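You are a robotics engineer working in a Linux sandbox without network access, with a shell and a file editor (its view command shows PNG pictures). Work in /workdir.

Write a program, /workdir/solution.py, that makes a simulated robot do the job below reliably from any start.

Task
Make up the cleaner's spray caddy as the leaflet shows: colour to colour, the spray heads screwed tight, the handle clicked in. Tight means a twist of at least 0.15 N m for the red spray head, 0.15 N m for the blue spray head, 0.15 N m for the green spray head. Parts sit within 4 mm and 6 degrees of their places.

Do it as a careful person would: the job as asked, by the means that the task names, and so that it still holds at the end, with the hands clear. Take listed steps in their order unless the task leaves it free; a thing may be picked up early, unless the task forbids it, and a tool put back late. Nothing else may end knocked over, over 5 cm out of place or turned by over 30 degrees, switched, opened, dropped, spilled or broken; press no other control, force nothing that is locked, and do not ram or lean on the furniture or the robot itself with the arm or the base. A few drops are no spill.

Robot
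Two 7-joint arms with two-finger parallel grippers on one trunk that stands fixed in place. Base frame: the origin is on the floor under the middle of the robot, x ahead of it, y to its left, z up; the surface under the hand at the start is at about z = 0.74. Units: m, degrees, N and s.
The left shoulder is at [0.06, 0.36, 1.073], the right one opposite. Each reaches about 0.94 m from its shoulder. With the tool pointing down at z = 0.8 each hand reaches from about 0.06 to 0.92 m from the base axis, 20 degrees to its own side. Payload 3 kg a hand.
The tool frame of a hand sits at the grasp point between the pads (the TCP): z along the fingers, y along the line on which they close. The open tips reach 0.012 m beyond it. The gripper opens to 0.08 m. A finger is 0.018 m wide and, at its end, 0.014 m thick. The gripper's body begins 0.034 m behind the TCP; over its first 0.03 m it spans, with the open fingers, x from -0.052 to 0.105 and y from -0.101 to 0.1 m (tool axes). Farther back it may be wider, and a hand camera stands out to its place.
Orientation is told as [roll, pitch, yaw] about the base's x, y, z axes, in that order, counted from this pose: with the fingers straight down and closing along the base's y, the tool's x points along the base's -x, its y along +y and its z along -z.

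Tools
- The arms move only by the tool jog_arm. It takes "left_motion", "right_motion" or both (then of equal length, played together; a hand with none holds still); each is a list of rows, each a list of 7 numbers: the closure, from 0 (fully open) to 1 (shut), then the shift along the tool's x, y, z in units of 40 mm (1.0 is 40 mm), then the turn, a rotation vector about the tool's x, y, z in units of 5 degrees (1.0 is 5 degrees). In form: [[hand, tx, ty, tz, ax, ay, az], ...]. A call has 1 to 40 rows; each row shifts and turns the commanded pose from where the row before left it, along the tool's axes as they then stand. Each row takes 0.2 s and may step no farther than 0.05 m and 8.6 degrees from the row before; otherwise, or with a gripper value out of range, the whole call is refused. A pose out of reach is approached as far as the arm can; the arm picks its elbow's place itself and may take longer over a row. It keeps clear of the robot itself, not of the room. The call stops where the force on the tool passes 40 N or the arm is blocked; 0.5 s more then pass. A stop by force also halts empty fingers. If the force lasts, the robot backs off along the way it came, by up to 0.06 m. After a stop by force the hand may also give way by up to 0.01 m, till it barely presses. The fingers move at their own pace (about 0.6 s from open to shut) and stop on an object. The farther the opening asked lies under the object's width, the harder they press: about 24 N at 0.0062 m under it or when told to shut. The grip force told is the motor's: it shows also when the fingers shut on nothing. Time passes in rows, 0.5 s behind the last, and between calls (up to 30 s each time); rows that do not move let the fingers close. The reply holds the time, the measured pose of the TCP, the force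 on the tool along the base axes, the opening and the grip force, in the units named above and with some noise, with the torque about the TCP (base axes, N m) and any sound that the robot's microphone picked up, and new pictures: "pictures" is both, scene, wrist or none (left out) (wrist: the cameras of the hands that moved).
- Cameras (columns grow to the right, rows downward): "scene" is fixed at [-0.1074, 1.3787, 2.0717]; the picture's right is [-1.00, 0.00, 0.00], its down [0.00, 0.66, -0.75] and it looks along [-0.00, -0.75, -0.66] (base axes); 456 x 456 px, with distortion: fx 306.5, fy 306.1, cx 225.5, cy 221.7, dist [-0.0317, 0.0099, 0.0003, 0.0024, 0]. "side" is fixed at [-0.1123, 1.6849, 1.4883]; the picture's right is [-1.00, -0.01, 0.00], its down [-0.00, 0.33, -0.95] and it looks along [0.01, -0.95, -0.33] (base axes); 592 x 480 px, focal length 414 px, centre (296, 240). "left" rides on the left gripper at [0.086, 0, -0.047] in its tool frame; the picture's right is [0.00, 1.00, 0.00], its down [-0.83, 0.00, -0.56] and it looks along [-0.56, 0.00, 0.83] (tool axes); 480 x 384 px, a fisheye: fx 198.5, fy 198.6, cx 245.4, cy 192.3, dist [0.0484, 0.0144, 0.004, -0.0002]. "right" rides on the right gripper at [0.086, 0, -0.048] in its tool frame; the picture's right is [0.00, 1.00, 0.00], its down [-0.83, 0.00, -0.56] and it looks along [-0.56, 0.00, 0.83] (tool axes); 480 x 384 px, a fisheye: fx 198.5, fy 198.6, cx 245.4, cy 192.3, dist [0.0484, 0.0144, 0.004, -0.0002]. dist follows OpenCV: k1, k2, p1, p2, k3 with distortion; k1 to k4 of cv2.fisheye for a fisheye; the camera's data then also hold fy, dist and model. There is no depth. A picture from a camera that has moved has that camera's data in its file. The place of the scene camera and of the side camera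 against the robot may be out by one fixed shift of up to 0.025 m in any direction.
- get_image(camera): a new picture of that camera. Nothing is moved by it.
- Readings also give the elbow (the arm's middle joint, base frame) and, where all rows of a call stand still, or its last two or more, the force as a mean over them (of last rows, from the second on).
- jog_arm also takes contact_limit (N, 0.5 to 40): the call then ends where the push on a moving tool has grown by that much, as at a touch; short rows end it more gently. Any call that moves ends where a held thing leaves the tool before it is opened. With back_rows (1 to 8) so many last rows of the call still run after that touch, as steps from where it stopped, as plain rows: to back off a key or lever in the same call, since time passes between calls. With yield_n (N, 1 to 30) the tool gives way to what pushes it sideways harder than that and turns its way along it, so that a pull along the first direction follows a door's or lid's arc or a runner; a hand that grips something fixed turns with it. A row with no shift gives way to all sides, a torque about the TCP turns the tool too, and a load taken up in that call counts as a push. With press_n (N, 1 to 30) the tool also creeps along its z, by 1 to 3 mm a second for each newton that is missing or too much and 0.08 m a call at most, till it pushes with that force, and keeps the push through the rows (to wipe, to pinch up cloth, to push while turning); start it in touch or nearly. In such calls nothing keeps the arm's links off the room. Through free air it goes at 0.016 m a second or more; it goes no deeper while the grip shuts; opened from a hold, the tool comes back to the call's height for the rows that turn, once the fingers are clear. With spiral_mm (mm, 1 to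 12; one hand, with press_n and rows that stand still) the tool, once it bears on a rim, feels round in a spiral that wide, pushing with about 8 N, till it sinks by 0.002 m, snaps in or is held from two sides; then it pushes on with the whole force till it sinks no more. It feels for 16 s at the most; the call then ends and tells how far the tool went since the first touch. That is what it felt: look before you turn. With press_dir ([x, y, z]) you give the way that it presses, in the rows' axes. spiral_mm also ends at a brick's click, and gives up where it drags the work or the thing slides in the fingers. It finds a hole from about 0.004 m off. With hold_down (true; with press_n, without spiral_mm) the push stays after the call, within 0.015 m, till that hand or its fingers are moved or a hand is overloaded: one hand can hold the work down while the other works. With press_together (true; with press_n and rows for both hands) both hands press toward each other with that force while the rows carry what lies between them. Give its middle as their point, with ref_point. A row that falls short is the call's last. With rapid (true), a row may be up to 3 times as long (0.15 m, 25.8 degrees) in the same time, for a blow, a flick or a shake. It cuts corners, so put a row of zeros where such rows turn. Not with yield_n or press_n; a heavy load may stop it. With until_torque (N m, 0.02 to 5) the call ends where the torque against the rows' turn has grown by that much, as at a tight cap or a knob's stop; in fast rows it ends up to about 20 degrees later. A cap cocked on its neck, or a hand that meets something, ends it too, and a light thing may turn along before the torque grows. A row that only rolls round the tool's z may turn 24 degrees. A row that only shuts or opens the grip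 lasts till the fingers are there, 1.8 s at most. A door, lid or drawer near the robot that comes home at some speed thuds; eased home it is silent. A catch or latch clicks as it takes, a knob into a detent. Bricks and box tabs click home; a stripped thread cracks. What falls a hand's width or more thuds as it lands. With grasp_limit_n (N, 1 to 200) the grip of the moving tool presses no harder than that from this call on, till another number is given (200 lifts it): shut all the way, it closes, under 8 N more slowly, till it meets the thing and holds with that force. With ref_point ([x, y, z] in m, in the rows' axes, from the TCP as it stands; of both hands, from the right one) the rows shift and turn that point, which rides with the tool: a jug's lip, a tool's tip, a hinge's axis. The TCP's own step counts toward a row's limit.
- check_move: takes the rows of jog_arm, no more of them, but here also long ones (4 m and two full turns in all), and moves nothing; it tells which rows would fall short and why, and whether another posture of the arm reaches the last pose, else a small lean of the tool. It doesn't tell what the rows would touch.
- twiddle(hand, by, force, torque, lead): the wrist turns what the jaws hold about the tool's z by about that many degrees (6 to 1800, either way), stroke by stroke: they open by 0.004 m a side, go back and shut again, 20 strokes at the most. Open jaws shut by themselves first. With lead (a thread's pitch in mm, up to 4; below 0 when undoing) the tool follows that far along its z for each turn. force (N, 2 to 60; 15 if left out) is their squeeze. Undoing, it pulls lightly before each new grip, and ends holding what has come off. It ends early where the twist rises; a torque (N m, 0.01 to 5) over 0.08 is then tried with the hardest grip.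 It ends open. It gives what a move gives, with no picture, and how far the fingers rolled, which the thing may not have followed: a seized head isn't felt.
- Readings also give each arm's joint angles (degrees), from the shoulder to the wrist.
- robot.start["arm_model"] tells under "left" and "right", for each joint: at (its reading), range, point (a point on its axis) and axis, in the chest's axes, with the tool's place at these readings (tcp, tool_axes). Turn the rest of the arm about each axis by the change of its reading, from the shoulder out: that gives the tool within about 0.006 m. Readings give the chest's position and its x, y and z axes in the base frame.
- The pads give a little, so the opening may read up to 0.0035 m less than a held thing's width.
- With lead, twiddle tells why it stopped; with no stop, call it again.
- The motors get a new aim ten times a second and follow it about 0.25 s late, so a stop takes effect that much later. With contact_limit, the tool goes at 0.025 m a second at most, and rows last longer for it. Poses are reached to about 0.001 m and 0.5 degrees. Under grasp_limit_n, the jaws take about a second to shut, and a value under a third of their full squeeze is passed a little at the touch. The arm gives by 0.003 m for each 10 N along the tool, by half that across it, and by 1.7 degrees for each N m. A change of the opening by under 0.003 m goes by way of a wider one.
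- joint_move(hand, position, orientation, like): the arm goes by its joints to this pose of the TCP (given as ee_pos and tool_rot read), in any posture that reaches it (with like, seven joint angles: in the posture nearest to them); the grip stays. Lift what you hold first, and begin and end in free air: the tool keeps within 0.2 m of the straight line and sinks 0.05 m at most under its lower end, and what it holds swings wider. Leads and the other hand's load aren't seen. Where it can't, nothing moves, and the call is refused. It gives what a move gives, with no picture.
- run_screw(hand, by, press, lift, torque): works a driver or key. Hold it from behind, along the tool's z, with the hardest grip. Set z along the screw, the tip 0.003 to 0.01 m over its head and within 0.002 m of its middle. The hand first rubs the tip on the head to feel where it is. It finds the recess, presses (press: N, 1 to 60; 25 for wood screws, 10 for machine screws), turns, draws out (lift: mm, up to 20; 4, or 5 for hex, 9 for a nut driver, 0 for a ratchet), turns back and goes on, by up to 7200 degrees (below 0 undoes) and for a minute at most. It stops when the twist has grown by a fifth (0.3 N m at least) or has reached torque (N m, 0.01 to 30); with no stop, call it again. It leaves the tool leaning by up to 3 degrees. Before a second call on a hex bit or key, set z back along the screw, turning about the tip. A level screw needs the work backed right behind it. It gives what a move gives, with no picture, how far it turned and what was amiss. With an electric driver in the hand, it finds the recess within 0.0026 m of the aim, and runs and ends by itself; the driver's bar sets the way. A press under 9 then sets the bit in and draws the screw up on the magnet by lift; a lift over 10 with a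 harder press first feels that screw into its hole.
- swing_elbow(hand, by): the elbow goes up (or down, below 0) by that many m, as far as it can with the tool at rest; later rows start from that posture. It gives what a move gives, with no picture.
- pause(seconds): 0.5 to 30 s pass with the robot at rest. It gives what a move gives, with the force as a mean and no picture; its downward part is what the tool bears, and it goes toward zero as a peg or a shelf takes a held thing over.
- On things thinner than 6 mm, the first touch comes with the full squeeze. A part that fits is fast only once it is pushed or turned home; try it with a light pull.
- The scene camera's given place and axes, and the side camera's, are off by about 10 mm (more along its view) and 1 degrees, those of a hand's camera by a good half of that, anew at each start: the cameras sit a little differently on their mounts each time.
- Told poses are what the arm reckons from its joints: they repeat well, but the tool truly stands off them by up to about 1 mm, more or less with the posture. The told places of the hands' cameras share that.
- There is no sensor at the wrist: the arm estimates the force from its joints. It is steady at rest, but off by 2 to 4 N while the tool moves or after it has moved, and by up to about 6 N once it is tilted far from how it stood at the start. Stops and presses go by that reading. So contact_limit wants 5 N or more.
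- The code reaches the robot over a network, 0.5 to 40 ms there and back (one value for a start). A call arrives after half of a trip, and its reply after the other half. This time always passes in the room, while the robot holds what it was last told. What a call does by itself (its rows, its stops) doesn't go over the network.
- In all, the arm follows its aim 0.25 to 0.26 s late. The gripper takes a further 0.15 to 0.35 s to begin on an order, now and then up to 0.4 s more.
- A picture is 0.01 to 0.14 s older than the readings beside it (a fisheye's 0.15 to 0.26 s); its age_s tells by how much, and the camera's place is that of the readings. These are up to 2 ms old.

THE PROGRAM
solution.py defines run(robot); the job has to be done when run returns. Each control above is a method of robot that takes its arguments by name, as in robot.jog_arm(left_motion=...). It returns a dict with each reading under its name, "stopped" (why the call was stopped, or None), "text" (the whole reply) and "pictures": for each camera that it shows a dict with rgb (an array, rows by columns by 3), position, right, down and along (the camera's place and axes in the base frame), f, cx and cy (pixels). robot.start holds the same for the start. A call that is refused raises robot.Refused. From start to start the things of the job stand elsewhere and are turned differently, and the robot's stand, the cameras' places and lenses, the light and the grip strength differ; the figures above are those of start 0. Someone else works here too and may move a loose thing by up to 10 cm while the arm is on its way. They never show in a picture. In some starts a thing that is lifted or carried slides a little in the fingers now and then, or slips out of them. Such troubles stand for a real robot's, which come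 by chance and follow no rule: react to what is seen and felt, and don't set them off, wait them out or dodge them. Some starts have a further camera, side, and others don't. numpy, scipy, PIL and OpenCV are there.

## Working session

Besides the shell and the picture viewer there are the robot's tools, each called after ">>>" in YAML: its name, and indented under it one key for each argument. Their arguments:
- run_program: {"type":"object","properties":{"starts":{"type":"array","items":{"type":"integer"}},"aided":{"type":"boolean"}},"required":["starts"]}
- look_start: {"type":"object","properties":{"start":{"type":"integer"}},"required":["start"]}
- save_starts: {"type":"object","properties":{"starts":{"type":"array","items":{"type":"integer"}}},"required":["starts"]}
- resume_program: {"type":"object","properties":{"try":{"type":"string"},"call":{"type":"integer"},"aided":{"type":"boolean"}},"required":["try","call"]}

Start 0 reads:
clock: 0.0
left_ee_pos: [0.6538, 0.1301, 1.0622]
left_tool_rot: [0.0, 0.0, 0.0]
left_ft_force: [0.0, 0.0, 0.0]
left_moment: [0.0, 0.0, 0.0]
left_gripper_width: 0.08
left_grip_force: 0.0
left_joint angles: [18.6, 15.8, 2.9, 98.9, -0.9, 65.3, 21.8]
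left_elbow: [0.2151, 0.3031, 1.354]
right_ee_pos: [0.5733, -0.3941, 1.0122]
right_tool_rot: [0.0, -0.1, 0.1]
right_ft_force: [0.0, 0.0, 0.0]
right_moment: [0.0, 0.0, 0.0]
right_gripper_width: 0.08
right_grip_force: 0.1
right_joint angles: [-4.3, -1.7, 0.4, 129.8, 0.0, 51.8, -3.9]
right_elbow: [0.1329, -0.365, 1.391]
chest position: [-0.0001, -0.0001, 1.073]
chest axes: [[1.0, 0.0004, 0.0], [-0.0004, 1.0, 0.0], [0.0, 0.0, 1.0]]
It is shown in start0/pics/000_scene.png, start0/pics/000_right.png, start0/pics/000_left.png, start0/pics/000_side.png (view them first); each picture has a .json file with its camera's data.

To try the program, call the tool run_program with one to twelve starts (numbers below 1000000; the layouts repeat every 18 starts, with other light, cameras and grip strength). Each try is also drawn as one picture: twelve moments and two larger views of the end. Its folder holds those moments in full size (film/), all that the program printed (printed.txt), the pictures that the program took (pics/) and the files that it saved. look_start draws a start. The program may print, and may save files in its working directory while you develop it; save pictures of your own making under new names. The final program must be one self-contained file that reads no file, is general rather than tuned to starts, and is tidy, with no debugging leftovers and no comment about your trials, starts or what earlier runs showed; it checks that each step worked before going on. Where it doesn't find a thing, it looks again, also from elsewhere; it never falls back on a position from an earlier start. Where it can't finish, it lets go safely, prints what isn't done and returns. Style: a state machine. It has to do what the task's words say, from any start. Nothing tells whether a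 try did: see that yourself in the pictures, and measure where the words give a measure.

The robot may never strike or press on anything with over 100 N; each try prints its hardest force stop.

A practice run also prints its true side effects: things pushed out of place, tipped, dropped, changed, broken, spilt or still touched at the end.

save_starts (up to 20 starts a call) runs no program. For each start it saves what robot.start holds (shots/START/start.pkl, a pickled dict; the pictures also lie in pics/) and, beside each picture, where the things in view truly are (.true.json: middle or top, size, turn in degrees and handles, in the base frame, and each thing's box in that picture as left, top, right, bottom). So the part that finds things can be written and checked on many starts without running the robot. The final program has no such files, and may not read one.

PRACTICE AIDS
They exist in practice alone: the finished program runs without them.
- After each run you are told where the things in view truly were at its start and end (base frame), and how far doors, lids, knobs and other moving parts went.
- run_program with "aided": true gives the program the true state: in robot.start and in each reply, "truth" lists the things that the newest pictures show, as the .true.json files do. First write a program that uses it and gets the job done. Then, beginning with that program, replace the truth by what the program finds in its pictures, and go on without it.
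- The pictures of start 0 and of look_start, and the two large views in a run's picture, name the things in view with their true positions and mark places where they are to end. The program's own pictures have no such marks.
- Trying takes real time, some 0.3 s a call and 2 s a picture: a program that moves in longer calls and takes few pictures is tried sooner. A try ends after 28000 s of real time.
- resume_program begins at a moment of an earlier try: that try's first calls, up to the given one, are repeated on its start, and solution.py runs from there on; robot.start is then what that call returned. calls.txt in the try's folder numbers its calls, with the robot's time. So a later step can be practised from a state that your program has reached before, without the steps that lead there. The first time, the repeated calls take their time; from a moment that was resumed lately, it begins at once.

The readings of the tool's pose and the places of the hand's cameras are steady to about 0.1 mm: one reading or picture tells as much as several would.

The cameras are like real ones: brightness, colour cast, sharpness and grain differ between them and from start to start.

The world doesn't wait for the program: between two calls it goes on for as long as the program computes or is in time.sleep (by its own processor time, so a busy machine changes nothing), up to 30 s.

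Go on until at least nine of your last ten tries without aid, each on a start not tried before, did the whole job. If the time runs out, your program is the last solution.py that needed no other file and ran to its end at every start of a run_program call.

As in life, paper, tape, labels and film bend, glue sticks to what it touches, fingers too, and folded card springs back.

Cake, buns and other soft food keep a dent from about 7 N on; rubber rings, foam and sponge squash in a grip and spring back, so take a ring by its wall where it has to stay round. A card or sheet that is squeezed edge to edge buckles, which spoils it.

```bash
cd /workdir; ls -laR . | head -50; for f in start0/pics/*.json; do echo $f; cat $f; echo; done; nproc; free -g; python3 -c "import cv2, scipy, numpy; print(cv2.__version__, scipy.__version__, numpy.__version__)"; pip list 2>/dev/null
```

```text
.:
total 16
drwxr-xr-x  4 agent agent 4096 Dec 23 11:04 .
drwxr-xr-x 22 root  root  4096 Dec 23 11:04 ..
drwxr-xr-x  2 agent agent 4096 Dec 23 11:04 pics
drwxr-xr-x  3 agent agent 4096 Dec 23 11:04 start0

./pics:
total 8
drwxr-xr-x 2 agent agent 4096 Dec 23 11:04 .
drwxr-xr-x 4 agent agent 4096 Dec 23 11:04 ..

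./start0:
total 12
drwxr-xr-x 3 agent agent 4096 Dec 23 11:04 .
drwxr-xr-x 4 agent agent 4096 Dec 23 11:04 ..
drwxr-xr-x 2 agent agent 4096 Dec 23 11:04 pics

./start0/pics:
total 1360
drwxr-xr-x 2 agent agent   4096 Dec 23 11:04 .
drwxr-xr-x 3 agent agent   4096 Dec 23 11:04 ..
-rw-r--r-- 1 agent agent    270 Jan  1  1970 000_left.json
-rw-r--r-- 1 agent agent 311493 Jan  1  1970 000_left.png
-rw-r--r-- 1 agent agent    270 Jan  1  1970 000_right.json
-rw-r--r-- 1 agent agent 261523 Jan  1  1970 000_right.png
-rw-r--r-- 1 agent agent    272 Jan  1  1970 000_scene.json
-rw-r--r-- 1 agent agent 344064 Jan  1  1970 000_scene.png
-rw-r--r-- 1 agent agent    197 Jan  1  1970 000_side.json
-rw-r--r-- 1 agent agent 444956 Jan  1  1970 000_side.png
start0/pics/000_left.json
{"position": [0.5679, 0.1302, 1.1086], "right": [-0.0009, 1.0, 0.0001], "down": [0.8274, 0.0007, 0.5616], "along": [0.5616, 0.0006, -0.8274], "f": 198.5, "cx": 245.4, "cy": 192.3, "fy": 198.6, "dist": [0.0484, 0.0144, 0.004, -0.0002], "model": "fisheye", "age_s": 0.188}
start0/pics/000_right.json
{"position": [0.4887, -0.3943, 1.0602], "right": [-0.0016, 1.0, 0.0001], "down": [0.8268, 0.0013, 0.5625], "along": [0.5625, 0.001, -0.8268], "f": 198.5, "cx": 245.4, "cy": 192.3, "fy": 198.6, "dist": [0.0484, 0.0144, 0.004, -0.0002], "model": "fisheye", "age_s": 0.243}
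start0/pics/000_scene.json
{"position": [-0.1074, 1.3787, 2.0717], "right": [-1.0, 0.0019, 0.0], "down": [0.0013, 0.6626, -0.749], "along": [-0.0015, -0.749, -0.6626], "f": 306.5, "cx": 225.5, "cy": 221.7, "fy": 306.1, "dist": [-0.0317, 0.0099, 0.0003, 0.0024, 0], "model": "radial", "age_s": 0.045}
start0/pics/000_side.json
{"position": [-0.1123, 1.6849, 1.4883], "right": [-1.0, -0.0098, 0.0], "down": [-0.0032, 0.3262, -0.9453], "along": [0.0093, -0.9452, -0.3263], "f": 414.5, "cx": 296.0, "cy": 240.0, "age_s": 0.051}
2
               total        used        free      shared  buff/cache   available
Mem:               3           0           3           0           0           3
Swap:              0           0           0
4.12.0 1.16.1 2.3.5
```

View /workdir/start0/pics/000_scene.png

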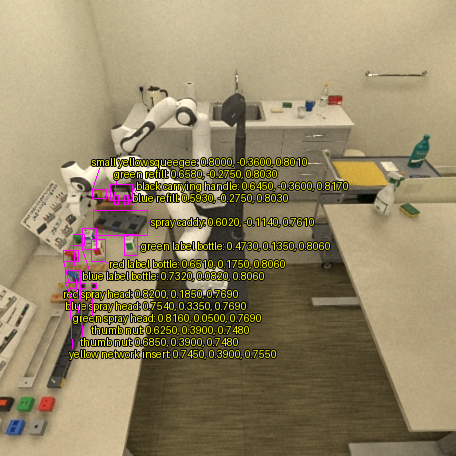

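View /workdir/start0/pics/000_right.png

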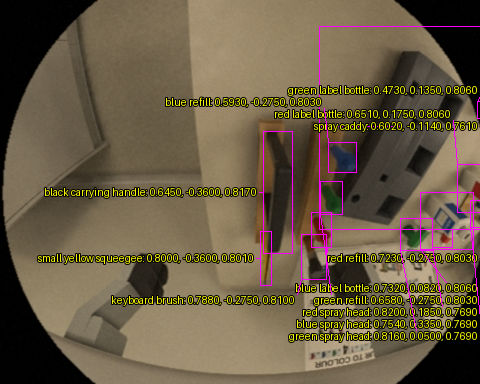

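View /workdir/start0/pics/000_left.png

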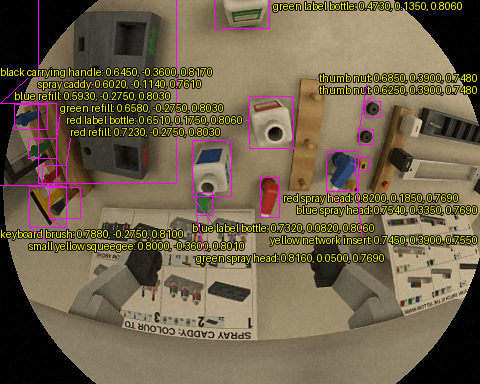

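View /workdir/start0/pics/000_side.png

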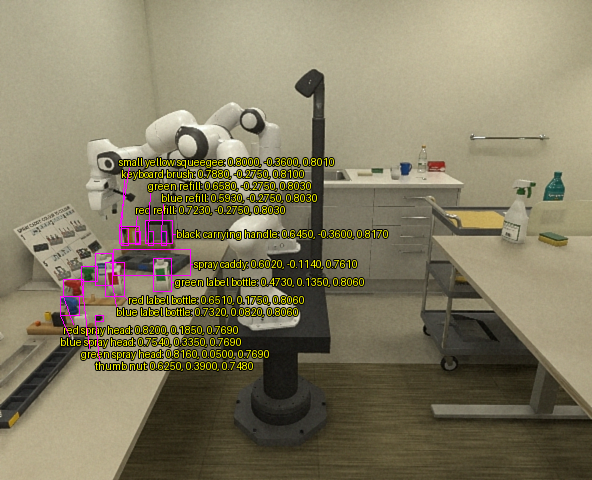

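>>> save_starts:
  starts: [0,1,2,3,4,5,6,7,8,9,10,11,12,13,14,15,16,17]

```text
shots/0: start.pkl, pics/000_scene.true.json, pics/000_right.true.json, pics/000_left.true.json, pics/000_side.true.json
shots/1: start.pkl, pics/000_scene.true.json, pics/000_right.true.json, pics/000_left.true.json, pics/000_side.true.json
shots/2: start.pkl, pics/000_scene.true.json, pics/000_right.true.json, pics/000_left.true.json, pics/000_side.true.json
shots/3: start.pkl, pics/000_scene.true.json, pics/000_right.true.json, pics/000_left.true.json, pics/000_side.true.json
shots/4: start.pkl, pics/000_scene.true.json, pics/000_right.true.json, pics/000_left.true.json, pics/000_side.true.json
shots/5: start.pkl, pics/000_scene.true.json, pics/000_right.true.json, pics/000_left.true.json, pics/000_side.true.json
shots/6: start.pkl, pics/000_scene.true.json, pics/000_right.true.json, pics/000_left.true.json, pics/000_side.true.json
shots/7: start.pkl, pics/000_scene.true.json, pics/000_right.true.json, pics/000_left.true.json, pics/000_side.true.json
shots/8: start.pkl, pics/000_scene.true.json, pics/000_right.true.json, pics/000_left.true.json, pics/000_side.true.json
shots/9: start.pkl, pics/000_scene.true.json, pics/000_right.true.json, pics/000_left.true.json, pics/000_side.true.json
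shots/10: start.pkl, pics/000_scene.true.json, pics/000_right.true.json, pics/000_left.true.json, pics/000_side.true.json
shots/11: start.pkl, pics/000_scene.true.json, pics/000_right.true.json, pics/000_left.true.json, pics/000_side.true.json
shots/12: start.pkl, pics/000_scene.true.json, pics/000_right.true.json, pics/000_left.true.json, pics/000_side.true.json
shots/13: start.pkl, pics/000_scene.true.json, pics/000_right.true.json, pics/000_left.true.json, pics/000_side.true.json
shots/14: start.pkl, pics/000_scene.true.json, pics/000_right.true.json, pics/000_left.true.json, pics/000_side.true.json
shots/15: start.pkl, pics/000_scene.true.json, pics/000_right.true.json, pics/000_left.true.json, pics/000_side.true.json
shots/16: start.pkl, pics/000_scene.true.json, pics/000_right.true.json, pics/000_left.true.json, pics/000_side.true.json
shots/17: start.pkl, pics/000_scene.true.json, pics/000_right.true.json, pics/000_left.true.json, pics/000_side.true.json
```

```bash
cd /workdir; ls shots/0 shots/0/pics; cat shots/0/pics/000_scene.true.json; echo; cat shots/0/pics/000_left.true.json; echo; python3 -c "
import pickle
d=pickle.load(open('shots/0/start.pkl','rb'))
for k,v in d.items():
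    if k=='pictures':
        for c,p in v.items(): print(c,{a:(b if a!='rgb' else b.shape) for a,b in p.items()})
    else: print(k,repr(v))
"
```

```text
shots/0:
pics
start.pkl

shots/0/pics:
000_left.json
000_left.png
000_left.true.json
000_right.json
000_right.png
000_right.true.json
000_scene.json
000_scene.png
000_scene.true.json
000_side.json
000_side.png
000_side.true.json
{"time_s": 0.0, "things": [{"name": "spray caddy", "centre": [0.602, -0.114, 0.761], "size": [0.31, 0.15, 0.042], "yaw": 166.0, "tilt": 0, "foot_top_z": [0.74, 0.782], "box": [93, 210, 147, 235]}, {"name": "red label bottle", "centre": [0.651, 0.175, 0.806], "size": [0.052, 0.052, 0.133], "yaw": -76.0, "tilt": 0, "foot_top_z": [0.74, 0.873], "box": [91, 239, 105, 261]}, {"name": "red refill", "centre": [0.723, -0.275, 0.803], "size": [0.026, 0.026, 0.116], "yaw": -90.0, "tilt": 0, "foot_top_z": [0.745, 0.861]}, {"name": "blue label bottle", "centre": [0.732, 0.082, 0.806], "size": [0.052, 0.052, 0.133], "yaw": -176.0, "tilt": 0, "foot_top_z": [0.74, 0.873], "box": [82, 228, 96, 249]}, {"name": "blue refill", "centre": [0.593, -0.275, 0.803], "size": [0.026, 0.026, 0.116], "yaw": -90.0, "tilt": 0, "foot_top_z": [0.745, 0.861], "box": [124, 195, 128, 204]}, {"name": "green label bottle", "centre": [0.473, 0.135, 0.806], "size": [0.052, 0.052, 0.133], "yaw": 98.0, "tilt": 0, "foot_top_z": [0.74, 0.873], "box": [124, 234, 137, 255]}, {"name": "green refill", "centre": [0.658, -0.275, 0.803], "size": [0.026, 0.026, 0.116], "yaw": -90.0, "tilt": 0, "foot_top_z": [0.745, 0.861], "box": [114, 195, 118, 204]}, {"name": "keyboard brush", "centre": [0.788, -0.275, 0.81], "size": [0.026, 0.026, 0.13], "yaw": -90.0, "tilt": 0, "foot_top_z": [0.745, 0.875]}, {"name": "small yellow squeegee", "centre": [0.8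, -0.36, 0.801], "size": [0.1, 0.012, 0.112], "yaw": 0.0, "tilt": 0, "foot_top_z": [0.745, 0.857], "box": [92, 189, 106, 198]}, {"name": "red spray head", "centre": [0.82, 0.185, 0.769], "size": [0.034, 0.074, 0.058], "yaw": 79.0, "tilt": 0, "foot_top_z": [0.74, 0.798], "box": [63, 250, 78, 261]}, {"name": "blue spray head", "centre": [0.754, 0.335, 0.769], "size": [0.034, 0.074, 0.058], "yaw": 66.0, "tilt": 0, "foot_top_z": [0.74, 0.798], "box": [65, 270, 80, 282]}, {"name": "green spray head", "centre": [0.816, 0.05, 0.769], "size": [0.034, 0.074, 0.058], "yaw": -101.0, "tilt": 0, "foot_top_z": [0.74, 0.798], "box": [73, 234, 84, 245]}, {"name": "black carrying handle", "centre": [0.645, -0.36, 0.817], "size": [0.128, 0.018, 0.144], "yaw": 0.0, "tilt": 0, "foot_top_z": [0.745, 0.889], "box": [110, 184, 132, 200]}, {"name": "thumb nut", "centre": [0.625, 0.39, 0.748], "size": [0.026, 0.026, 0.016], "yaw": 90.0, "tilt": 0, "foot_top_z": [0.74, 0.756], "box": [91, 283, 96, 288]}, {"name": "thumb nut", "centre": [0.685, 0.39, 0.748], "size": [0.026, 0.026, 0.016], "yaw": 90.0, "tilt": 0, "foot_top_z": [0.74, 0.756], "box": [80, 283, 85, 288]}, {"name": "yellow network insert", "centre": [0.745, 0.39, 0.755], "size": [0.015, 0.017, 0.03], "yaw": -90.0, "tilt": 0, "foot_top_z": [0.74, 0.77], "box": [69, 282, 75, 288]}]}
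{"time_s": 0.0, "things": [{"name": "spray caddy", "centre": [0.602, -0.114, 0.761], "size": [0.31, 0.15, 0.042], "yaw": 166.0, "tilt": 0, "foot_top_z": [0.74, 0.782], "box": [38, -16, 176, 183]}, {"name": "red label bottle", "centre": [0.651, 0.175, 0.806], "size": [0.052, 0.052, 0.133], "yaw": -76.0, "tilt": 0, "foot_top_z": [0.74, 0.873], "box": [249, 96, 293, 148]}, {"name": "red refill", "centre": [0.723, -0.275, 0.803], "size": [0.026, 0.026, 0.116], "yaw": -90.0, "tilt": 0, "foot_top_z": [0.745, 0.861], "box": [42, 165, 66, 186]}, {"name": "blue label bottle", "centre": [0.732, 0.082, 0.806], "size": [0.052, 0.052, 0.133], "yaw": -176.0, "tilt": 0, "foot_top_z": [0.74, 0.873], "box": [192, 140, 231, 196]}, {"name": "blue refill", "centre": [0.593, -0.275, 0.803], "size": [0.026, 0.026, 0.116], "yaw": -90.0, "tilt": 0, "foot_top_z": [0.745, 0.861], "box": [14, 104, 47, 129]}, {"name": "green label bottle", "centre": [0.473, 0.135, 0.806], "size": [0.052, 0.052, 0.133], "yaw": 98.0, "tilt": 0, "foot_top_z": [0.74, 0.873], "box": [214, -33, 269, 28]}, {"name": "green refill", "centre": [0.658, -0.275, 0.803], "size": [0.026, 0.026, 0.116], "yaw": -90.0, "tilt": 0, "foot_top_z": [0.745, 0.861], "box": [28, 138, 56, 158]}, {"name": "keyboard brush", "centre": [0.788, -0.275, 0.81], "size": [0.026, 0.026, 0.13], "yaw": -90.0, "tilt": 0, "foot_top_z": [0.745, 0.875], "box": [49, 187, 80, 218]}, {"name": "small yellow squeegee", "centre": [0.8, -0.36, 0.801], "size": [0.1, 0.012, 0.112], "yaw": 0.0, "tilt": 0, "foot_top_z": [0.745, 0.857], "box": [29, 186, 66, 227]}, {"name": "red spray head", "centre": [0.82, 0.185, 0.769], "size": [0.034, 0.074, 0.058], "yaw": 79.0, "tilt": 0, "foot_top_z": [0.74, 0.798], "box": [260, 177, 279, 217]}, {"name": "blue spray head", "centre":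 [0.754, 0.335, 0.769], "size": [0.034, 0.074, 0.058], "yaw": 66.0, "tilt": 0, "foot_top_z": [0.74, 0.798], "box": [326, 151, 358, 191]}, {"name": "green spray head", "centre": [0.816, 0.05, 0.769], "size": [0.034, 0.074, 0.058], "yaw": -101.0, "tilt": 0, "foot_top_z": [0.74, 0.798], "box": [196, 192, 212, 215]}, {"name": "black carrying handle", "centre": [0.645, -0.36, 0.817], "size": [0.128, 0.018, 0.144], "yaw": 0.0, "tilt": 0, "foot_top_z": [0.745, 0.889], "box": [-1, 103, 56, 185]}, {"name": "thumb nut", "centre": [0.625, 0.39, 0.748], "size": [0.026, 0.026, 0.016], "yaw": 90.0, "tilt": 0, "foot_top_z": [0.74, 0.756], "box": [365, 101, 380, 117]}, {"name": "thumb nut", "centre": [0.685, 0.39, 0.748], "size": [0.026, 0.026, 0.016], "yaw": 90.0, "tilt": 0, "foot_top_z": [0.74, 0.756], "box": [359, 129, 373, 144]}, {"name": "yellow network insert", "centre": [0.745, 0.39, 0.755], "size": [0.015, 0.017, 0.03], "yaw": -90.0, "tilt": 0, "foot_top_z": [0.74, 0.77], "box": [355, 157, 368, 170]}]}
stopped None
text 'clock: 0.0\nleft_ee_pos: [0.6538, 0.1301, 1.0622]\nleft_tool_rot: [0.0, 0.0, 0.0]\nleft_ft_force: [0.0, 0.0, 0.0]\nleft_moment: [0.0, 0.0, 0.0]\nleft_gripper_width: 0.08\nleft_grip_force: 0.0\nleft_joint angles: [18.6, 15.8, 2.9, 98.9, -0.9, 65.3, 21.8]\nleft_elbow: [0.2151, 0.3031, 1.354]\nright_ee_pos: [0.5733, -0.3941, 1.0122]\nright_tool_rot: [0.0, -0.1, 0.1]\nright_ft_force: [0.0, 0.0, 0.0]\nright_moment: [0.0, 0.0, 0.0]\nright_gripper_width: 0.08\nright_grip_force: 0.1\nright_joint angles: [-4.3, -1.7, 0.4, 129.8, 0.0, 51.8, -3.9]\nright_elbow: [0.1329, -0.365, 1.391]\nchest position: [-0.0001, -0.0001, 1.073]\nchest axes: [[1.0, 0.0004, 0.0], [-0.0004, 1.0, 0.0], [0.0, 0.0, 1.0]]'
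clock 0.0
left_ee_pos [0.6538, 0.1301, 1.0622]
left_tool_rot [0.0, 0.0, 0.0]
left_ft_force [0.0, 0.0, 0.0]
left_moment [0.0, 0.0, 0.0]
left_gripper_width 0.08
left_grip_force 0.0
left_joint angles [18.6, 15.8, 2.9, 98.9, -0.9, 65.3, 21.8]
left_elbow [0.2151, 0.3031, 1.354]
right_ee_pos [0.5733, -0.3941, 1.0122]
right_tool_rot [0.0, -0.1, 0.1]
right_ft_force [0.0, 0.0, 0.0]
right_moment [0.0, 0.0, 0.0]
right_gripper_width 0.08
right_grip_force 0.1
right_joint angles [-4.3, -1.7, 0.4, 129.8, 0.0, 51.8, -3.9]
right_elbow [0.1329, -0.365, 1.391]
chest position [-0.0001, -0.0001, 1.073]
chest axes [[1.0, 0.0004, 0.0], [-0.0004, 1.0, 0.0], [0.0, 0.0, 1.0]]
scene {'position': array([-0.1074,  1.3787,  2.0717]), 'right': array([-1.    ,  0.0019,  0.    ]), 'down': array([ 0.0013,  0.6626, -0.749 ]), 'along': array([-0.0015, -0.749 , -0.6626]), 'f': 306.5, 'cx': 225.5, 'cy': 221.7, 'fy': 306.1, 'dist': array([-0.0317,  0.0099,  0.0003,  0.0024,  0.    ]), 'model': 'radial', 'age_s': 0.045, 'rgb': (456, 456, 3)}
right {'position': array([ 0.4887, -0.3943,  1.0602]), 'right': array([-1.6e-03,  1.0e+00,  1.0e-04]), 'down': array([0.8268, 0.0013, 0.5625]), 'along': array([ 0.5625,  0.001 , -0.8268]), 'f': 198.5, 'cx': 245.4, 'cy': 192.3, 'fy': 198.6, 'dist': array([ 0.0484,  0.0144,  0.004 , -0.0002]), 'model': 'fisheye', 'age_s': 0.243, 'rgb': (384, 480, 3)}
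left {'position': array([0.5679, 0.1302, 1.1086]), 'right': array([-9.e-04,  1.e+00,  1.e-04]), 'down': array([8.274e-01, 7.000e-04, 5.616e-01]), 'along': array([ 5.616e-01,  6.000e-04, -8.274e-01]), 'f': 198.5, 'cx': 245.4, 'cy': 192.3, 'fy': 198.6, 'dist': array([ 0.0484,  0.0144,  0.004 , -0.0002]), 'model': 'fisheye', 'age_s': 0.188, 'rgb': (384, 480, 3)}
side {'position': array([-0.1123,  1.6849,  1.4883]), 'right': array([-1.    , -0.0098,  0.    ]), 'down': array([-0.0032,  0.3262, -0.9453]), 'along': array([ 0.0093, -0.9452, -0.3263]), 'f': 414.5, 'cx': 296.0, 'cy': 240.0, 'age_s': 0.051, 'rgb': (480, 592, 3)}
arm_model {'left': {'at': [18.62, 15.85, 2.87, 98.85, -0.87, 65.32, 21.76], 'range': [[-164.0, 164.0], [-99.0, 99.0], [-164.0, 164.0], [6.0, 174.0], [-164.0, 164.0], [-33.0, 179.0], [-209.0, 119.0]], 'point': [[0.06, 0.36, 0.0], [0.06, 0.36, 0.0], [0.1418, 0.3324, 0.304], [0.2156, 0.3032, 0.2815], [0.5721, 0.1624, 0.1961], [0.5721, 0.1624, 0.1961], [0.6539, 0.1298, 0.0891]], 'axis': [[0.0, 0.0, -1.0], [0.3193, 0.9477, 0.0], [-0.2588, 0.0872, -0.962], [0.3645, 0.9311, -0.0137], [-0.844, 0.3365, 0.4176], [0.3704, 0.9289, 0.0001], [0.0, -0.0001, 1.0]], 'slides': [False, False, False, False, False, False, False], 'tcp': [0.6539, 0.1298, -0.0109], 'tool_axes': [[-1.0, -0.0003, 0.0], [-0.0003, 1.0, 0.0001], [0.0, 0.0001, -1.0]]}, 'right': {'at': [-4.27, -1.7, 0.42, 129.84, 0.03, 51.81, -3.93], 'range': [[-164.0, 164.0], [-99.0, 99.0], [-164.0, 164.0], [6.0, 174.0], [-164.0, 164.0], [-33.0, 179.0], [-209.0, 119.0]], 'point': [[0.06, -0.36, 0.0], [0.06, -0.36, 0.0], [0.0506, -0.3593, 0.3159], [0.1329, -0.3648, 0.3183], [0.4851, -0.3885, 0.1461], [0.4851, -0.3885, 0.1461], [0.573, -0.3945, 0.0391]], 'axis': [[0.0, 0.0, 1.0], [0.0744, 0.9972, 0.0], [-0.0297, 0.0022,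 0.9996], [0.0671, 0.9977, -0.0002], [0.7848, -0.0529, -0.6175], [0.0674, 0.9977, 0.0002], [0.0009, 0.0001, -1.0]], 'slides': [False, False, False, False, False, False, False], 'tcp': [0.5731, -0.3944, -0.0609], 'tool_axes': [[-1.0, -0.0011, -0.0009], [-0.0011, 1.0, 0.0001], [0.0009, 0.0001, -1.0]]}}
```

```bash
cd /workdir; mkdir -p dev view; cat > dev/truth.py <<'E'
import json,glob,pickle
def truth(s):
    T={}
    for f in glob.glob(f'/workdir/shots/{s}/pics/*.true.json'):
        for t in json.load(open(f))['things']:
            T[(t['name'],tuple(t['centre']))]=t
    return list(T.values())
if __name__=='__main__':
  for s in range(18):
    d=pickle.load(open(f'/workdir/shots/{s}/start.pkl','rb'))
    print('==',s,list(d['pictures']),d['left_ee_pos'],d['right_ee_pos'],d['chest position'],d['chest axes'][0],d['pictures']['scene']['position'])
    for t in sorted(truth(s),key=lambda t:t['name']):
        print('  ',t['name'],t['centre'],t['size'],t['yaw'],t['tilt'],t['foot_top_z'],{k:v for k,v in t.items() if k not in('name','centre','size','yaw','tilt','foot_top_z','box')} or '')
E
python3 dev/truth.py | head -130
python3 -c "
from PIL import Image
im=Image.open('shots/0/pics/000_left.png').rotate(180).resize((1440,1152),Image.LANCZOS); im.save('view/a.png')"
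```

```text
== 0 ['scene', 'right', 'left', 'side'] [0.6538, 0.1301, 1.0622] [0.5733, -0.3941, 1.0122] [-0.0001, -0.0001, 1.073] [1.0, 0.0004, 0.0] [-0.1074  1.3787  2.0717]
   black carrying handle [0.645, -0.36, 0.817] [0.128, 0.018, 0.144] 0.0 0 [0.745, 0.889] 
   blue label bottle [0.732, 0.082, 0.806] [0.052, 0.052, 0.133] -176.0 0 [0.74, 0.873] 
   blue refill [0.593, -0.275, 0.803] [0.026, 0.026, 0.116] -90.0 0 [0.745, 0.861] 
   blue spray head [0.754, 0.335, 0.769] [0.034, 0.074, 0.058] 66.0 0 [0.74, 0.798] 
   green label bottle [0.473, 0.135, 0.806] [0.052, 0.052, 0.133] 98.0 0 [0.74, 0.873] 
   green refill [0.658, -0.275, 0.803] [0.026, 0.026, 0.116] -90.0 0 [0.745, 0.861] 
   green spray head [0.816, 0.05, 0.769] [0.034, 0.074, 0.058] -101.0 0 [0.74, 0.798] 
   keyboard brush [0.788, -0.275, 0.81] [0.026, 0.026, 0.13] -90.0 0 [0.745, 0.875] 
   red label bottle [0.651, 0.175, 0.806] [0.052, 0.052, 0.133] -76.0 0 [0.74, 0.873] 
   red refill [0.723, -0.275, 0.803] [0.026, 0.026, 0.116] -90.0 0 [0.745, 0.861] 
   red spray head [0.82, 0.185, 0.769] [0.034, 0.074, 0.058] 79.0 0 [0.74, 0.798] 
   small yellow squeegee [0.8, -0.36, 0.801] [0.1, 0.012, 0.112] 0.0 0 [0.745, 0.857] 
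   spray caddy [0.602, -0.114, 0.761] [0.31, 0.15, 0.042] 166.0 0 [0.74, 0.782] 
   thumb nut [0.625, 0.39, 0.748] [0.026, 0.026, 0.016] 90.0 0 [0.74, 0.756] 
   thumb nut [0.685, 0.39, 0.748] [0.026, 0.026, 0.016] 90.0 0 [0.74, 0.756] 
   yellow network insert [0.745, 0.39, 0.755] [0.015, 0.017, 0.03] -90.0 0 [0.74, 0.77] 
== 1 ['scene', 'right', 'left', 'side'] [0.5159, 0.2115, 1.0817] [0.3892, -0.6206, 1.035] [-0.0001, 0.0001, 1.0733] [1.0, 0.0004, 0.0] [ 0.0955 -0.9844  2.1283]
   black carrying handle [0.645, -0.26, 0.817] [0.128, 0.018, 0.144] 0.0 0 [0.745, 0.889] 
   blue label bottle [0.769, 0.207, 0.806] [0.052, 0.052, 0.133] -170.0 0 [0.74, 0.873] 
   blue refill [0.593, -0.175, 0.803] [0.026, 0.026, 0.116] -90.0 0 [0.745, 0.861] 
   blue spray head [0.797, 0.437, 0.769] [0.034, 0.074, 0.058] -91.0 0 [0.74, 0.798] 
   green label bottle [0.523, 0.369, 0.806] [0.052, 0.052, 0.133] 27.0 0 [0.74, 0.873] 
   green refill [0.658, -0.175, 0.803] [0.026, 0.026, 0.116] -90.0 0 [0.745, 0.861] 
   green spray head [0.791, 0.088, 0.769] [0.034, 0.074, 0.058] -8.0 0 [0.74, 0.798] 
   keyboard brush [0.788, -0.175, 0.81] [0.026, 0.026, 0.13] -90.0 0 [0.745, 0.875] 
   red label bottle [0.657, 0.281, 0.806] [0.052, 0.052, 0.133] 75.0 0 [0.74, 0.873] 
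   red refill [0.723, -0.175, 0.803] [0.026, 0.026, 0.116] -90.0 0 [0.745, 0.861] 
   red spray head [0.674, 0.423, 0.769] [0.034, 0.074, 0.058] 70.0 0 [0.74, 0.798] 
   small yellow squeegee [0.8, -0.26, 0.801] [0.1, 0.012, 0.112] 0.0 0 [0.745, 0.857] 
   spray caddy [0.536, 0.05, 0.761] [0.31, 0.15, 0.042] 47.0 0 [0.74, 0.782] 
   thumb nut [0.625, 0.49, 0.748] [0.026, 0.026, 0.016] 90.0 0 [0.74, 0.756] 
== 2 ['scene', 'right', 'left', 'side'] [0.5066, 0.2073, 1.0664] [0.6167, -0.2302, 1.0785] [0.0, 0.0001, 1.0731] [1.0, 0.0, 0.0] [0.8434 0.4726 2.042 ]
   black carrying handle [0.595, -0.26, 0.817] [0.128, 0.018, 0.144] 0.0 0 [0.745, 0.889] 
   blue label bottle [0.753, 0.248, 0.806] [0.052, 0.052, 0.133] -46.0 0 [0.74, 0.873] 
   blue refill [0.542, -0.175, 0.803] [0.026, 0.026, 0.116] -90.0 0 [0.745, 0.861] 
   blue spray head [0.697, 0.291, 0.755] [0.034, 0.074, 0.058] 140.0 97 [0.735, 0.776] 
   green label bottle [0.425, 0.218, 0.806] [0.052, 0.052, 0.133] -56.0 0 [0.74, 0.873] 
   green refill [0.608, -0.175, 0.803] [0.026, 0.026, 0.116] -90.0 0 [0.745, 0.861] 
   green spray head [0.528, 0.255, 0.769] [0.034, 0.074, 0.058] 104.0 0 [0.74, 0.798] 
   keyboard brush [0.737, -0.175, 0.81] [0.026, 0.026, 0.13] -90.0 0 [0.745, 0.875] 
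   red label bottle [0.656, 0.215, 0.806] [0.052, 0.052, 0.133] -18.0 0 [0.74, 0.873] 
   red refill [0.672, -0.175, 0.803] [0.026, 0.026, 0.116] -90.0 0 [0.745, 0.861] 
   red spray head [0.909, 0.305, 0.769] [0.034, 0.074, 0.058] -85.0 0 [0.74, 0.798] 
   small yellow squeegee [0.75, -0.26, 0.801] [0.1, 0.012, 0.112] 0.0 0 [0.745, 0.857] 
   spray caddy [0.545, 0.039, 0.761] [0.31, 0.15, 0.042] -163.0 0 [0.74, 0.782] 
   thumb nut [0.575, 0.49, 0.748] [0.026, 0.026, 0.016] 90.0 0 [0.74, 0.756] 
   thumb nut [0.635, 0.49, 0.748] [0.026, 0.026, 0.016] 90.0 0 [0.74, 0.756] 
== 3 ['scene', 'right', 'left', 'side'] [0.62, 0.2073, 1.0218] [0.5925, -0.2584, 1.0831] [-0.0001, -0.0, 1.0731] [1.0, 0.0004, 0.0] [ 0.7515 -0.1539  2.0962]
   black carrying handle [0.645, -0.31, 0.817] [0.128, 0.018, 0.144] 0.0 0 [0.745, 0.889] 
   blue label bottle [0.814, 0.025, 0.806] [0.052, 0.052, 0.133] 102.0 0 [0.74, 0.873] 
   blue refill [0.593, -0.225, 0.803] [0.026, 0.026, 0.116] -90.0 0 [0.745, 0.861] 
   blue spray head [0.513, 0.225, 0.769] [0.034, 0.074, 0.058] 7.0 0 [0.74, 0.798] 
   green label bottle [0.482, 0.062, 0.806] [0.052, 0.052, 0.133] -19.0 0 [0.74, 0.873] 
   green refill [0.658, -0.225, 0.803] [0.026, 0.026, 0.116] -90.0 0 [0.745, 0.861] 
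   green spray head [0.723, 0.203, 0.769] [0.034, 0.074, 0.058] 81.0 0 [0.74, 0.798] 
   keyboard brush [0.788, -0.225, 0.81] [0.026, 0.026, 0.13] -90.0 0 [0.745, 0.875] 
   red label bottle [0.603, 0.207, 0.806] [0.052, 0.052, 0.133] -165.0 0 [0.74, 0.873] 
   red refill [0.723, -0.225, 0.803] [0.026, 0.026, 0.116] -90.0 0 [0.745, 0.861] 
   red spray head [0.501, 0.33, 0.769] [0.034, 0.074, 0.058] 163.0 0 [0.74, 0.798] 
   small yellow squeegee [0.8, -0.31, 0.801] [0.1, 0.012, 0.112] 0.0 0 [0.745, 0.857] 
   spray caddy [0.684, -0.02, 0.761] [0.31, 0.15, 0.042] -91.0 0 [0.74, 0.782] 
   thumb nut [0.625, 0.44, 0.748] [0.026, 0.026, 0.016] 90.0 0 [0.74, 0.756] 
   thumb nut [0.685, 0.44, 0.748] [0.026, 0.026, 0.016] 90.0 0 [0.74, 0.756] 
   yellow network insert [0.745, 0.44, 0.755] [0.015, 0.017, 0.03] -90.0 0 [0.74, 0.77] 
== 4 ['scene', 'right', 'left', 'side'] [0.4956, 0.1611, 1.0996] [0.5084, -0.2981, 1.0916] [-0.0001, -0.0001, 1.0733] [1.0, 0.0004, 0.0] [-0.2165  1.5933  1.8391]
   black carrying handle [0.595, -0.31, 0.817] [0.128, 0.018, 0.144] 0.0 0 [0.745, 0.889] 
   blue label bottle [0.461, 0.087, 0.806] [0.052, 0.052, 0.133] -22.0 0 [0.74, 0.873] 
   blue refill [0.543, -0.225, 0.803] [0.026, 0.026, 0.116] -90.0 0 [0.745, 0.861] 
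   blue spray head [0.839, 0.31, 0.769] [0.034, 0.074, 0.058] 94.0 0 [0.74, 0.798] 
   green label bottle [0.642, 0.208, 0.806] [0.052, 0.052, 0.133] -128.0 0 [0.74, 0.873] 
   green refill [0.608, -0.225, 0.803] [0.026, 0.026, 0.116] -90.0 0 [0.745, 0.861] 
   green spray head [0.733, 0.146, 0.769] [0.034, 0.074, 0.058] 88.0 0 [0.74, 0.798] 
   keyboard brush [0.738, -0.225, 0.81] [0.026, 0.026, 0.13] -90.0 0 [0.745, 0.875] 
   red label bottle [0.48, 0.187, 0.806] [0.052, 0.052, 0.133] 174.0 0 [0.74, 0.873] 
   red refill [0.673, -0.225, 0.803] [0.026, 0.026, 0.116] -90.0 0 [0.745, 0.861] 
   red spray head [0.725, 0.061, 0.769] [0.034, 0.074, 0.058] 180.0 0 [0.74, 0.798] 
   small yellow squeegee [0.75, -0.31, 0.801] [0.1, 0.012, 0.112] 0.0 0 [0.745, 0.857] 
   spray caddy [0.591, -0.014, 0.761] [0.31, 0.15, 0.042] -89.0 0 [0.74, 0.782] 
== 5 ['scene', 'right', 'left', 'side'] [0.6248, 0.2577, 1.0505] [0.6118, -0.2866, 1.0734] [-0.0, -0.0, 1.073] [1.0, 0.0004, 0.0] [-0.2758  1.6395  1.8219]
   black carrying handle [0.595, -0.31, 0.817] [0.128, 0.018, 0.144] 0.0 0 [0.745, 0.889] 
   blue label bottle [0.685, 0.18, 0.806] [0.052, 0.052, 0.133] -116.0 0 [0.74, 0.873] 
   blue refill [0.543, -0.225, 0.803] [0.026, 0.026, 0.116] -90.0 0 [0.745, 0.861] 
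   blue spray head [0.614, 0.37, 0.755] [0.034, 0.074, 0.058] -84.0 97 [0.735, 0.776] 
   green label bottle [0.433, 0.233, 0.806] [0.052, 0.052, 0.133] 153.0 0 [0.74, 0.873] 
   green refill [0.608, -0.225, 0.803] [0.026, 0.026, 0.116] -90.0 0 [0.745, 0.861] 
   green spray head [0.909, 0.233, 0.769] [0.034, 0.074, 0.058] 76.0 0 [0.74, 0.798] 
   keyboard brush [0.738, -0.225, 0.81] [0.026, 0.026, 0.13] -90.0 0 [0.745, 0.875] 
   red label bottle [0.737, 0.049, 0.806] [0.052, 0.052, 0.133] -31.0 0 [0.74, 0.873] 
   red refill [0.673, -0.225, 0.803] [0.026, 0.026, 0.116] -90.0 0 [0.745, 0.861] 
   red spray head [0.554, 0.21, 0.769] [0.034, 0.074, 0.058] 154.0 0 [0.74, 0.798] 
   small yellow squeegee [0.75, -0.31, 0.801] [0.1, 0.012, 0.112] 0.0 0 [0.745, 0.857] 
   spray caddy [0.514, -0.015, 0.761] [0.31, 0.15, 0.042] -101.0 0 [0.74, 0.782] 
   thumb nut [0.636, 0.442, 0.748] [0.026, 0.026, 0.016] 95.0 0 [0.74, 0.756] 
   thumb nut [0.575, 0.44, 0.748] [0.026, 0.026, 0.016] 90.0 0 [0.74, 0.756] 
   yellow network insert [0.695, 0.44, 0.755] [0.015, 0.017, 0.03] -90.0 0 [0.74, 0.77] 
== 6 ['scene', 'right', 'left', 'side'] [0.5332, 0.2731, 1.059] [0.4842, -0.2254, 1.0746] [0.0001, 0.0, 1.0729] [1.0, 0.0004, 0.0] [ 0.645  -0.5161  2.0852]
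   black carrying handle [0.695, -0.31, 0.817] [0.128, 0.018, 0.144] 0.0 0 [0.745, 0.889] 
   blue label bottle [0.843, 0.234, 0.806] [0.052, 0.052, 0.133] 37.0 0 [0.74, 0.873] 
   blue refill [0.643, -0.225, 0.803] [0.026, 0.026, 0.116] -90.0 0 [0.745, 0.861] 
   blue spray head [0.47, 0.262, 0.769] [0.034, 0.074, 0.058] -16.0 0 [0.74, 0.798] 
   green label bottle [0.64, 0.206, 0.806] [0.052, 0.052, 0.133] -135.0 0 [0.74, 0.873] 
   green refill [0.708, -0.225, 0.803] [0.026, 0.026, 0.116] -90.0 0 [0.745, 0.861] 
   green spray head [0.749, 0.202, 0.769] [0.034, 0.074, 0.058] -47.0 0 [0.74, 0.798] 
   keyboard brush [0.838, -0.225, 0.81] [0.026, 0.026, 0.13] -90.0 0 [0.745, 0.875] 
   red label bottle [0.554, 0.0, 0.806] [0.052, 0.052, 0.133] 24.0 0 [0.74, 0.873] 
   red refill [0.773, -0.225, 0.803] [0.026, 0.026, 0.116] -90.0 0 [0.745, 0.861] 
   red spray head [0.71, 0.392, 0.755] [0.034, 0.074, 0.058] 93.0 97 [0.735, 0.776] 
   small yellow squeegee [0.85, -0.31, 0.801] [0.1, 0.012, 0.112] 0.0 0 [0.745, 0.857] 
   spray caddy [0.72, -0.029, 0.761] [0.31, 0.15, 0.042] -85.0 0 [0.74, 0.782] 
   thumb nut [0.675, 0.441, 0.748] [0.026, 0.026, 0.016] 92.0 0 [0.74, 0.756] 
   thumb nut [0.735, 0.44, 0.748] [0.026, 0.026, 0.016] 90.0 0 [0.74, 0.756] 
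   white charger [0.69, 0.52, 0.775] [0.037, 0.024, 0.056] 0.0 0 [0.747, 0.803] 
== 7 ['scene', 'right', 'left', 'side'] [0.6374, 0.2707, 1.0291] [0.5207, -0.2598, 1.0639] [0.0001, -0.0001, 1.073] [1.0, 0.0004, 0.0] [ 0.9183 -0.5285  1.8176]
   black carrying handle [0.645, -0.31, 0.817] [0.128, 0.018, 0.144] 0.0 0 [0.745, 0.889] 
   blue label bottle [0.606, 0.193, 0.806] [0.052, 0.052, 0.133] 83.0 0 [0.74, 0.873] 
   blue refill [0.593, -0.225, 0.803] [0.026, 0.026, 0.116] -90.0 0 [0.745, 0.861] 
   blue spray head [0.775, 0.061, 0.769] [0.034, 0.074, 0.058] 176.0 0 [0.74, 0.798] 
   green label bottle [0.413, 0.153, 0.806] [0.052, 0.052, 0.133] -141.0 0 [0.74, 0.873] 
   green refill [0.658, -0.225, 0.803] [0.026, 0.026, 0.116] -90.0 0 [0.745, 0.861] 
   green spray head [0.842, 0.237, 0.769] [0.034, 0.074, 0.058] 91.0 0 [0.74, 0.798] 
   keyboard brush [0.788, -0.225, 0.81] [0.026, 0.026, 0.13] -90.0 0 [0.745, 0.875] 
   red label bottle [0.388, 0.287, 0.806] [0.052, 0.052, 0.133] 63.0 0 [0.74, 0.873] 
   red refill [0.723, -0.225, 0.803] [0.026, 0.026, 0.116] -90.0 0 [0.745, 0.861] 
   red spray head [0.786, 0.163, 0.769] [0.034, 0.074, 0.058] -87.0 0 [0.74, 0.798] 
   small yellow squeegee [0.8, -0.31, 0.801] [0.1, 0.012, 0.112] 0.0 0 [0.745, 0.857] 
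   spray caddy [0.503, -0.049, 0.761] [0.31, 0.15, 0.042] 148.0 0 [0.74, 0.782] 
   thumb nut [0.625, 0.44, 0.748] [0.026, 0.026, 0.016] 90.0 0 [0.74, 0.756] 
   thumb nut [0.685, 0.44, 0.748] [0.026, 0.026, 0.016] 90.0 0 [0.74, 0.756] 
   yellow network insert [0.745, 0.44, 0.755] [0.015, 0.017, 0.03] -90.0 0 [0.74, 0.77] Traceback (most recent call last):
  File "/workdir/dev/truth.py", line 11, in <module>
    print('==',s,list(d['pictures']),d['left_ee_pos'],d['right_ee_pos'],d['chest position'],d['chest axes'][0],d['pictures']['scene']['position'])
    ~~~~~^^^^^^^^^^^^^^^^^^^^^^^^^^^^^^^^^^^^^^^^^^^^^^^^^^^^^^^^^^^^^^^^^^^^^^^^^^^^^^^^^^^^^^^^^^^^^^^^^^^^^^^^^^^^^^^^^^^^^^^^^^^^^^^^^^^^^^^^^
BrokenPipeError: [Errno 32] Broken pipe
```

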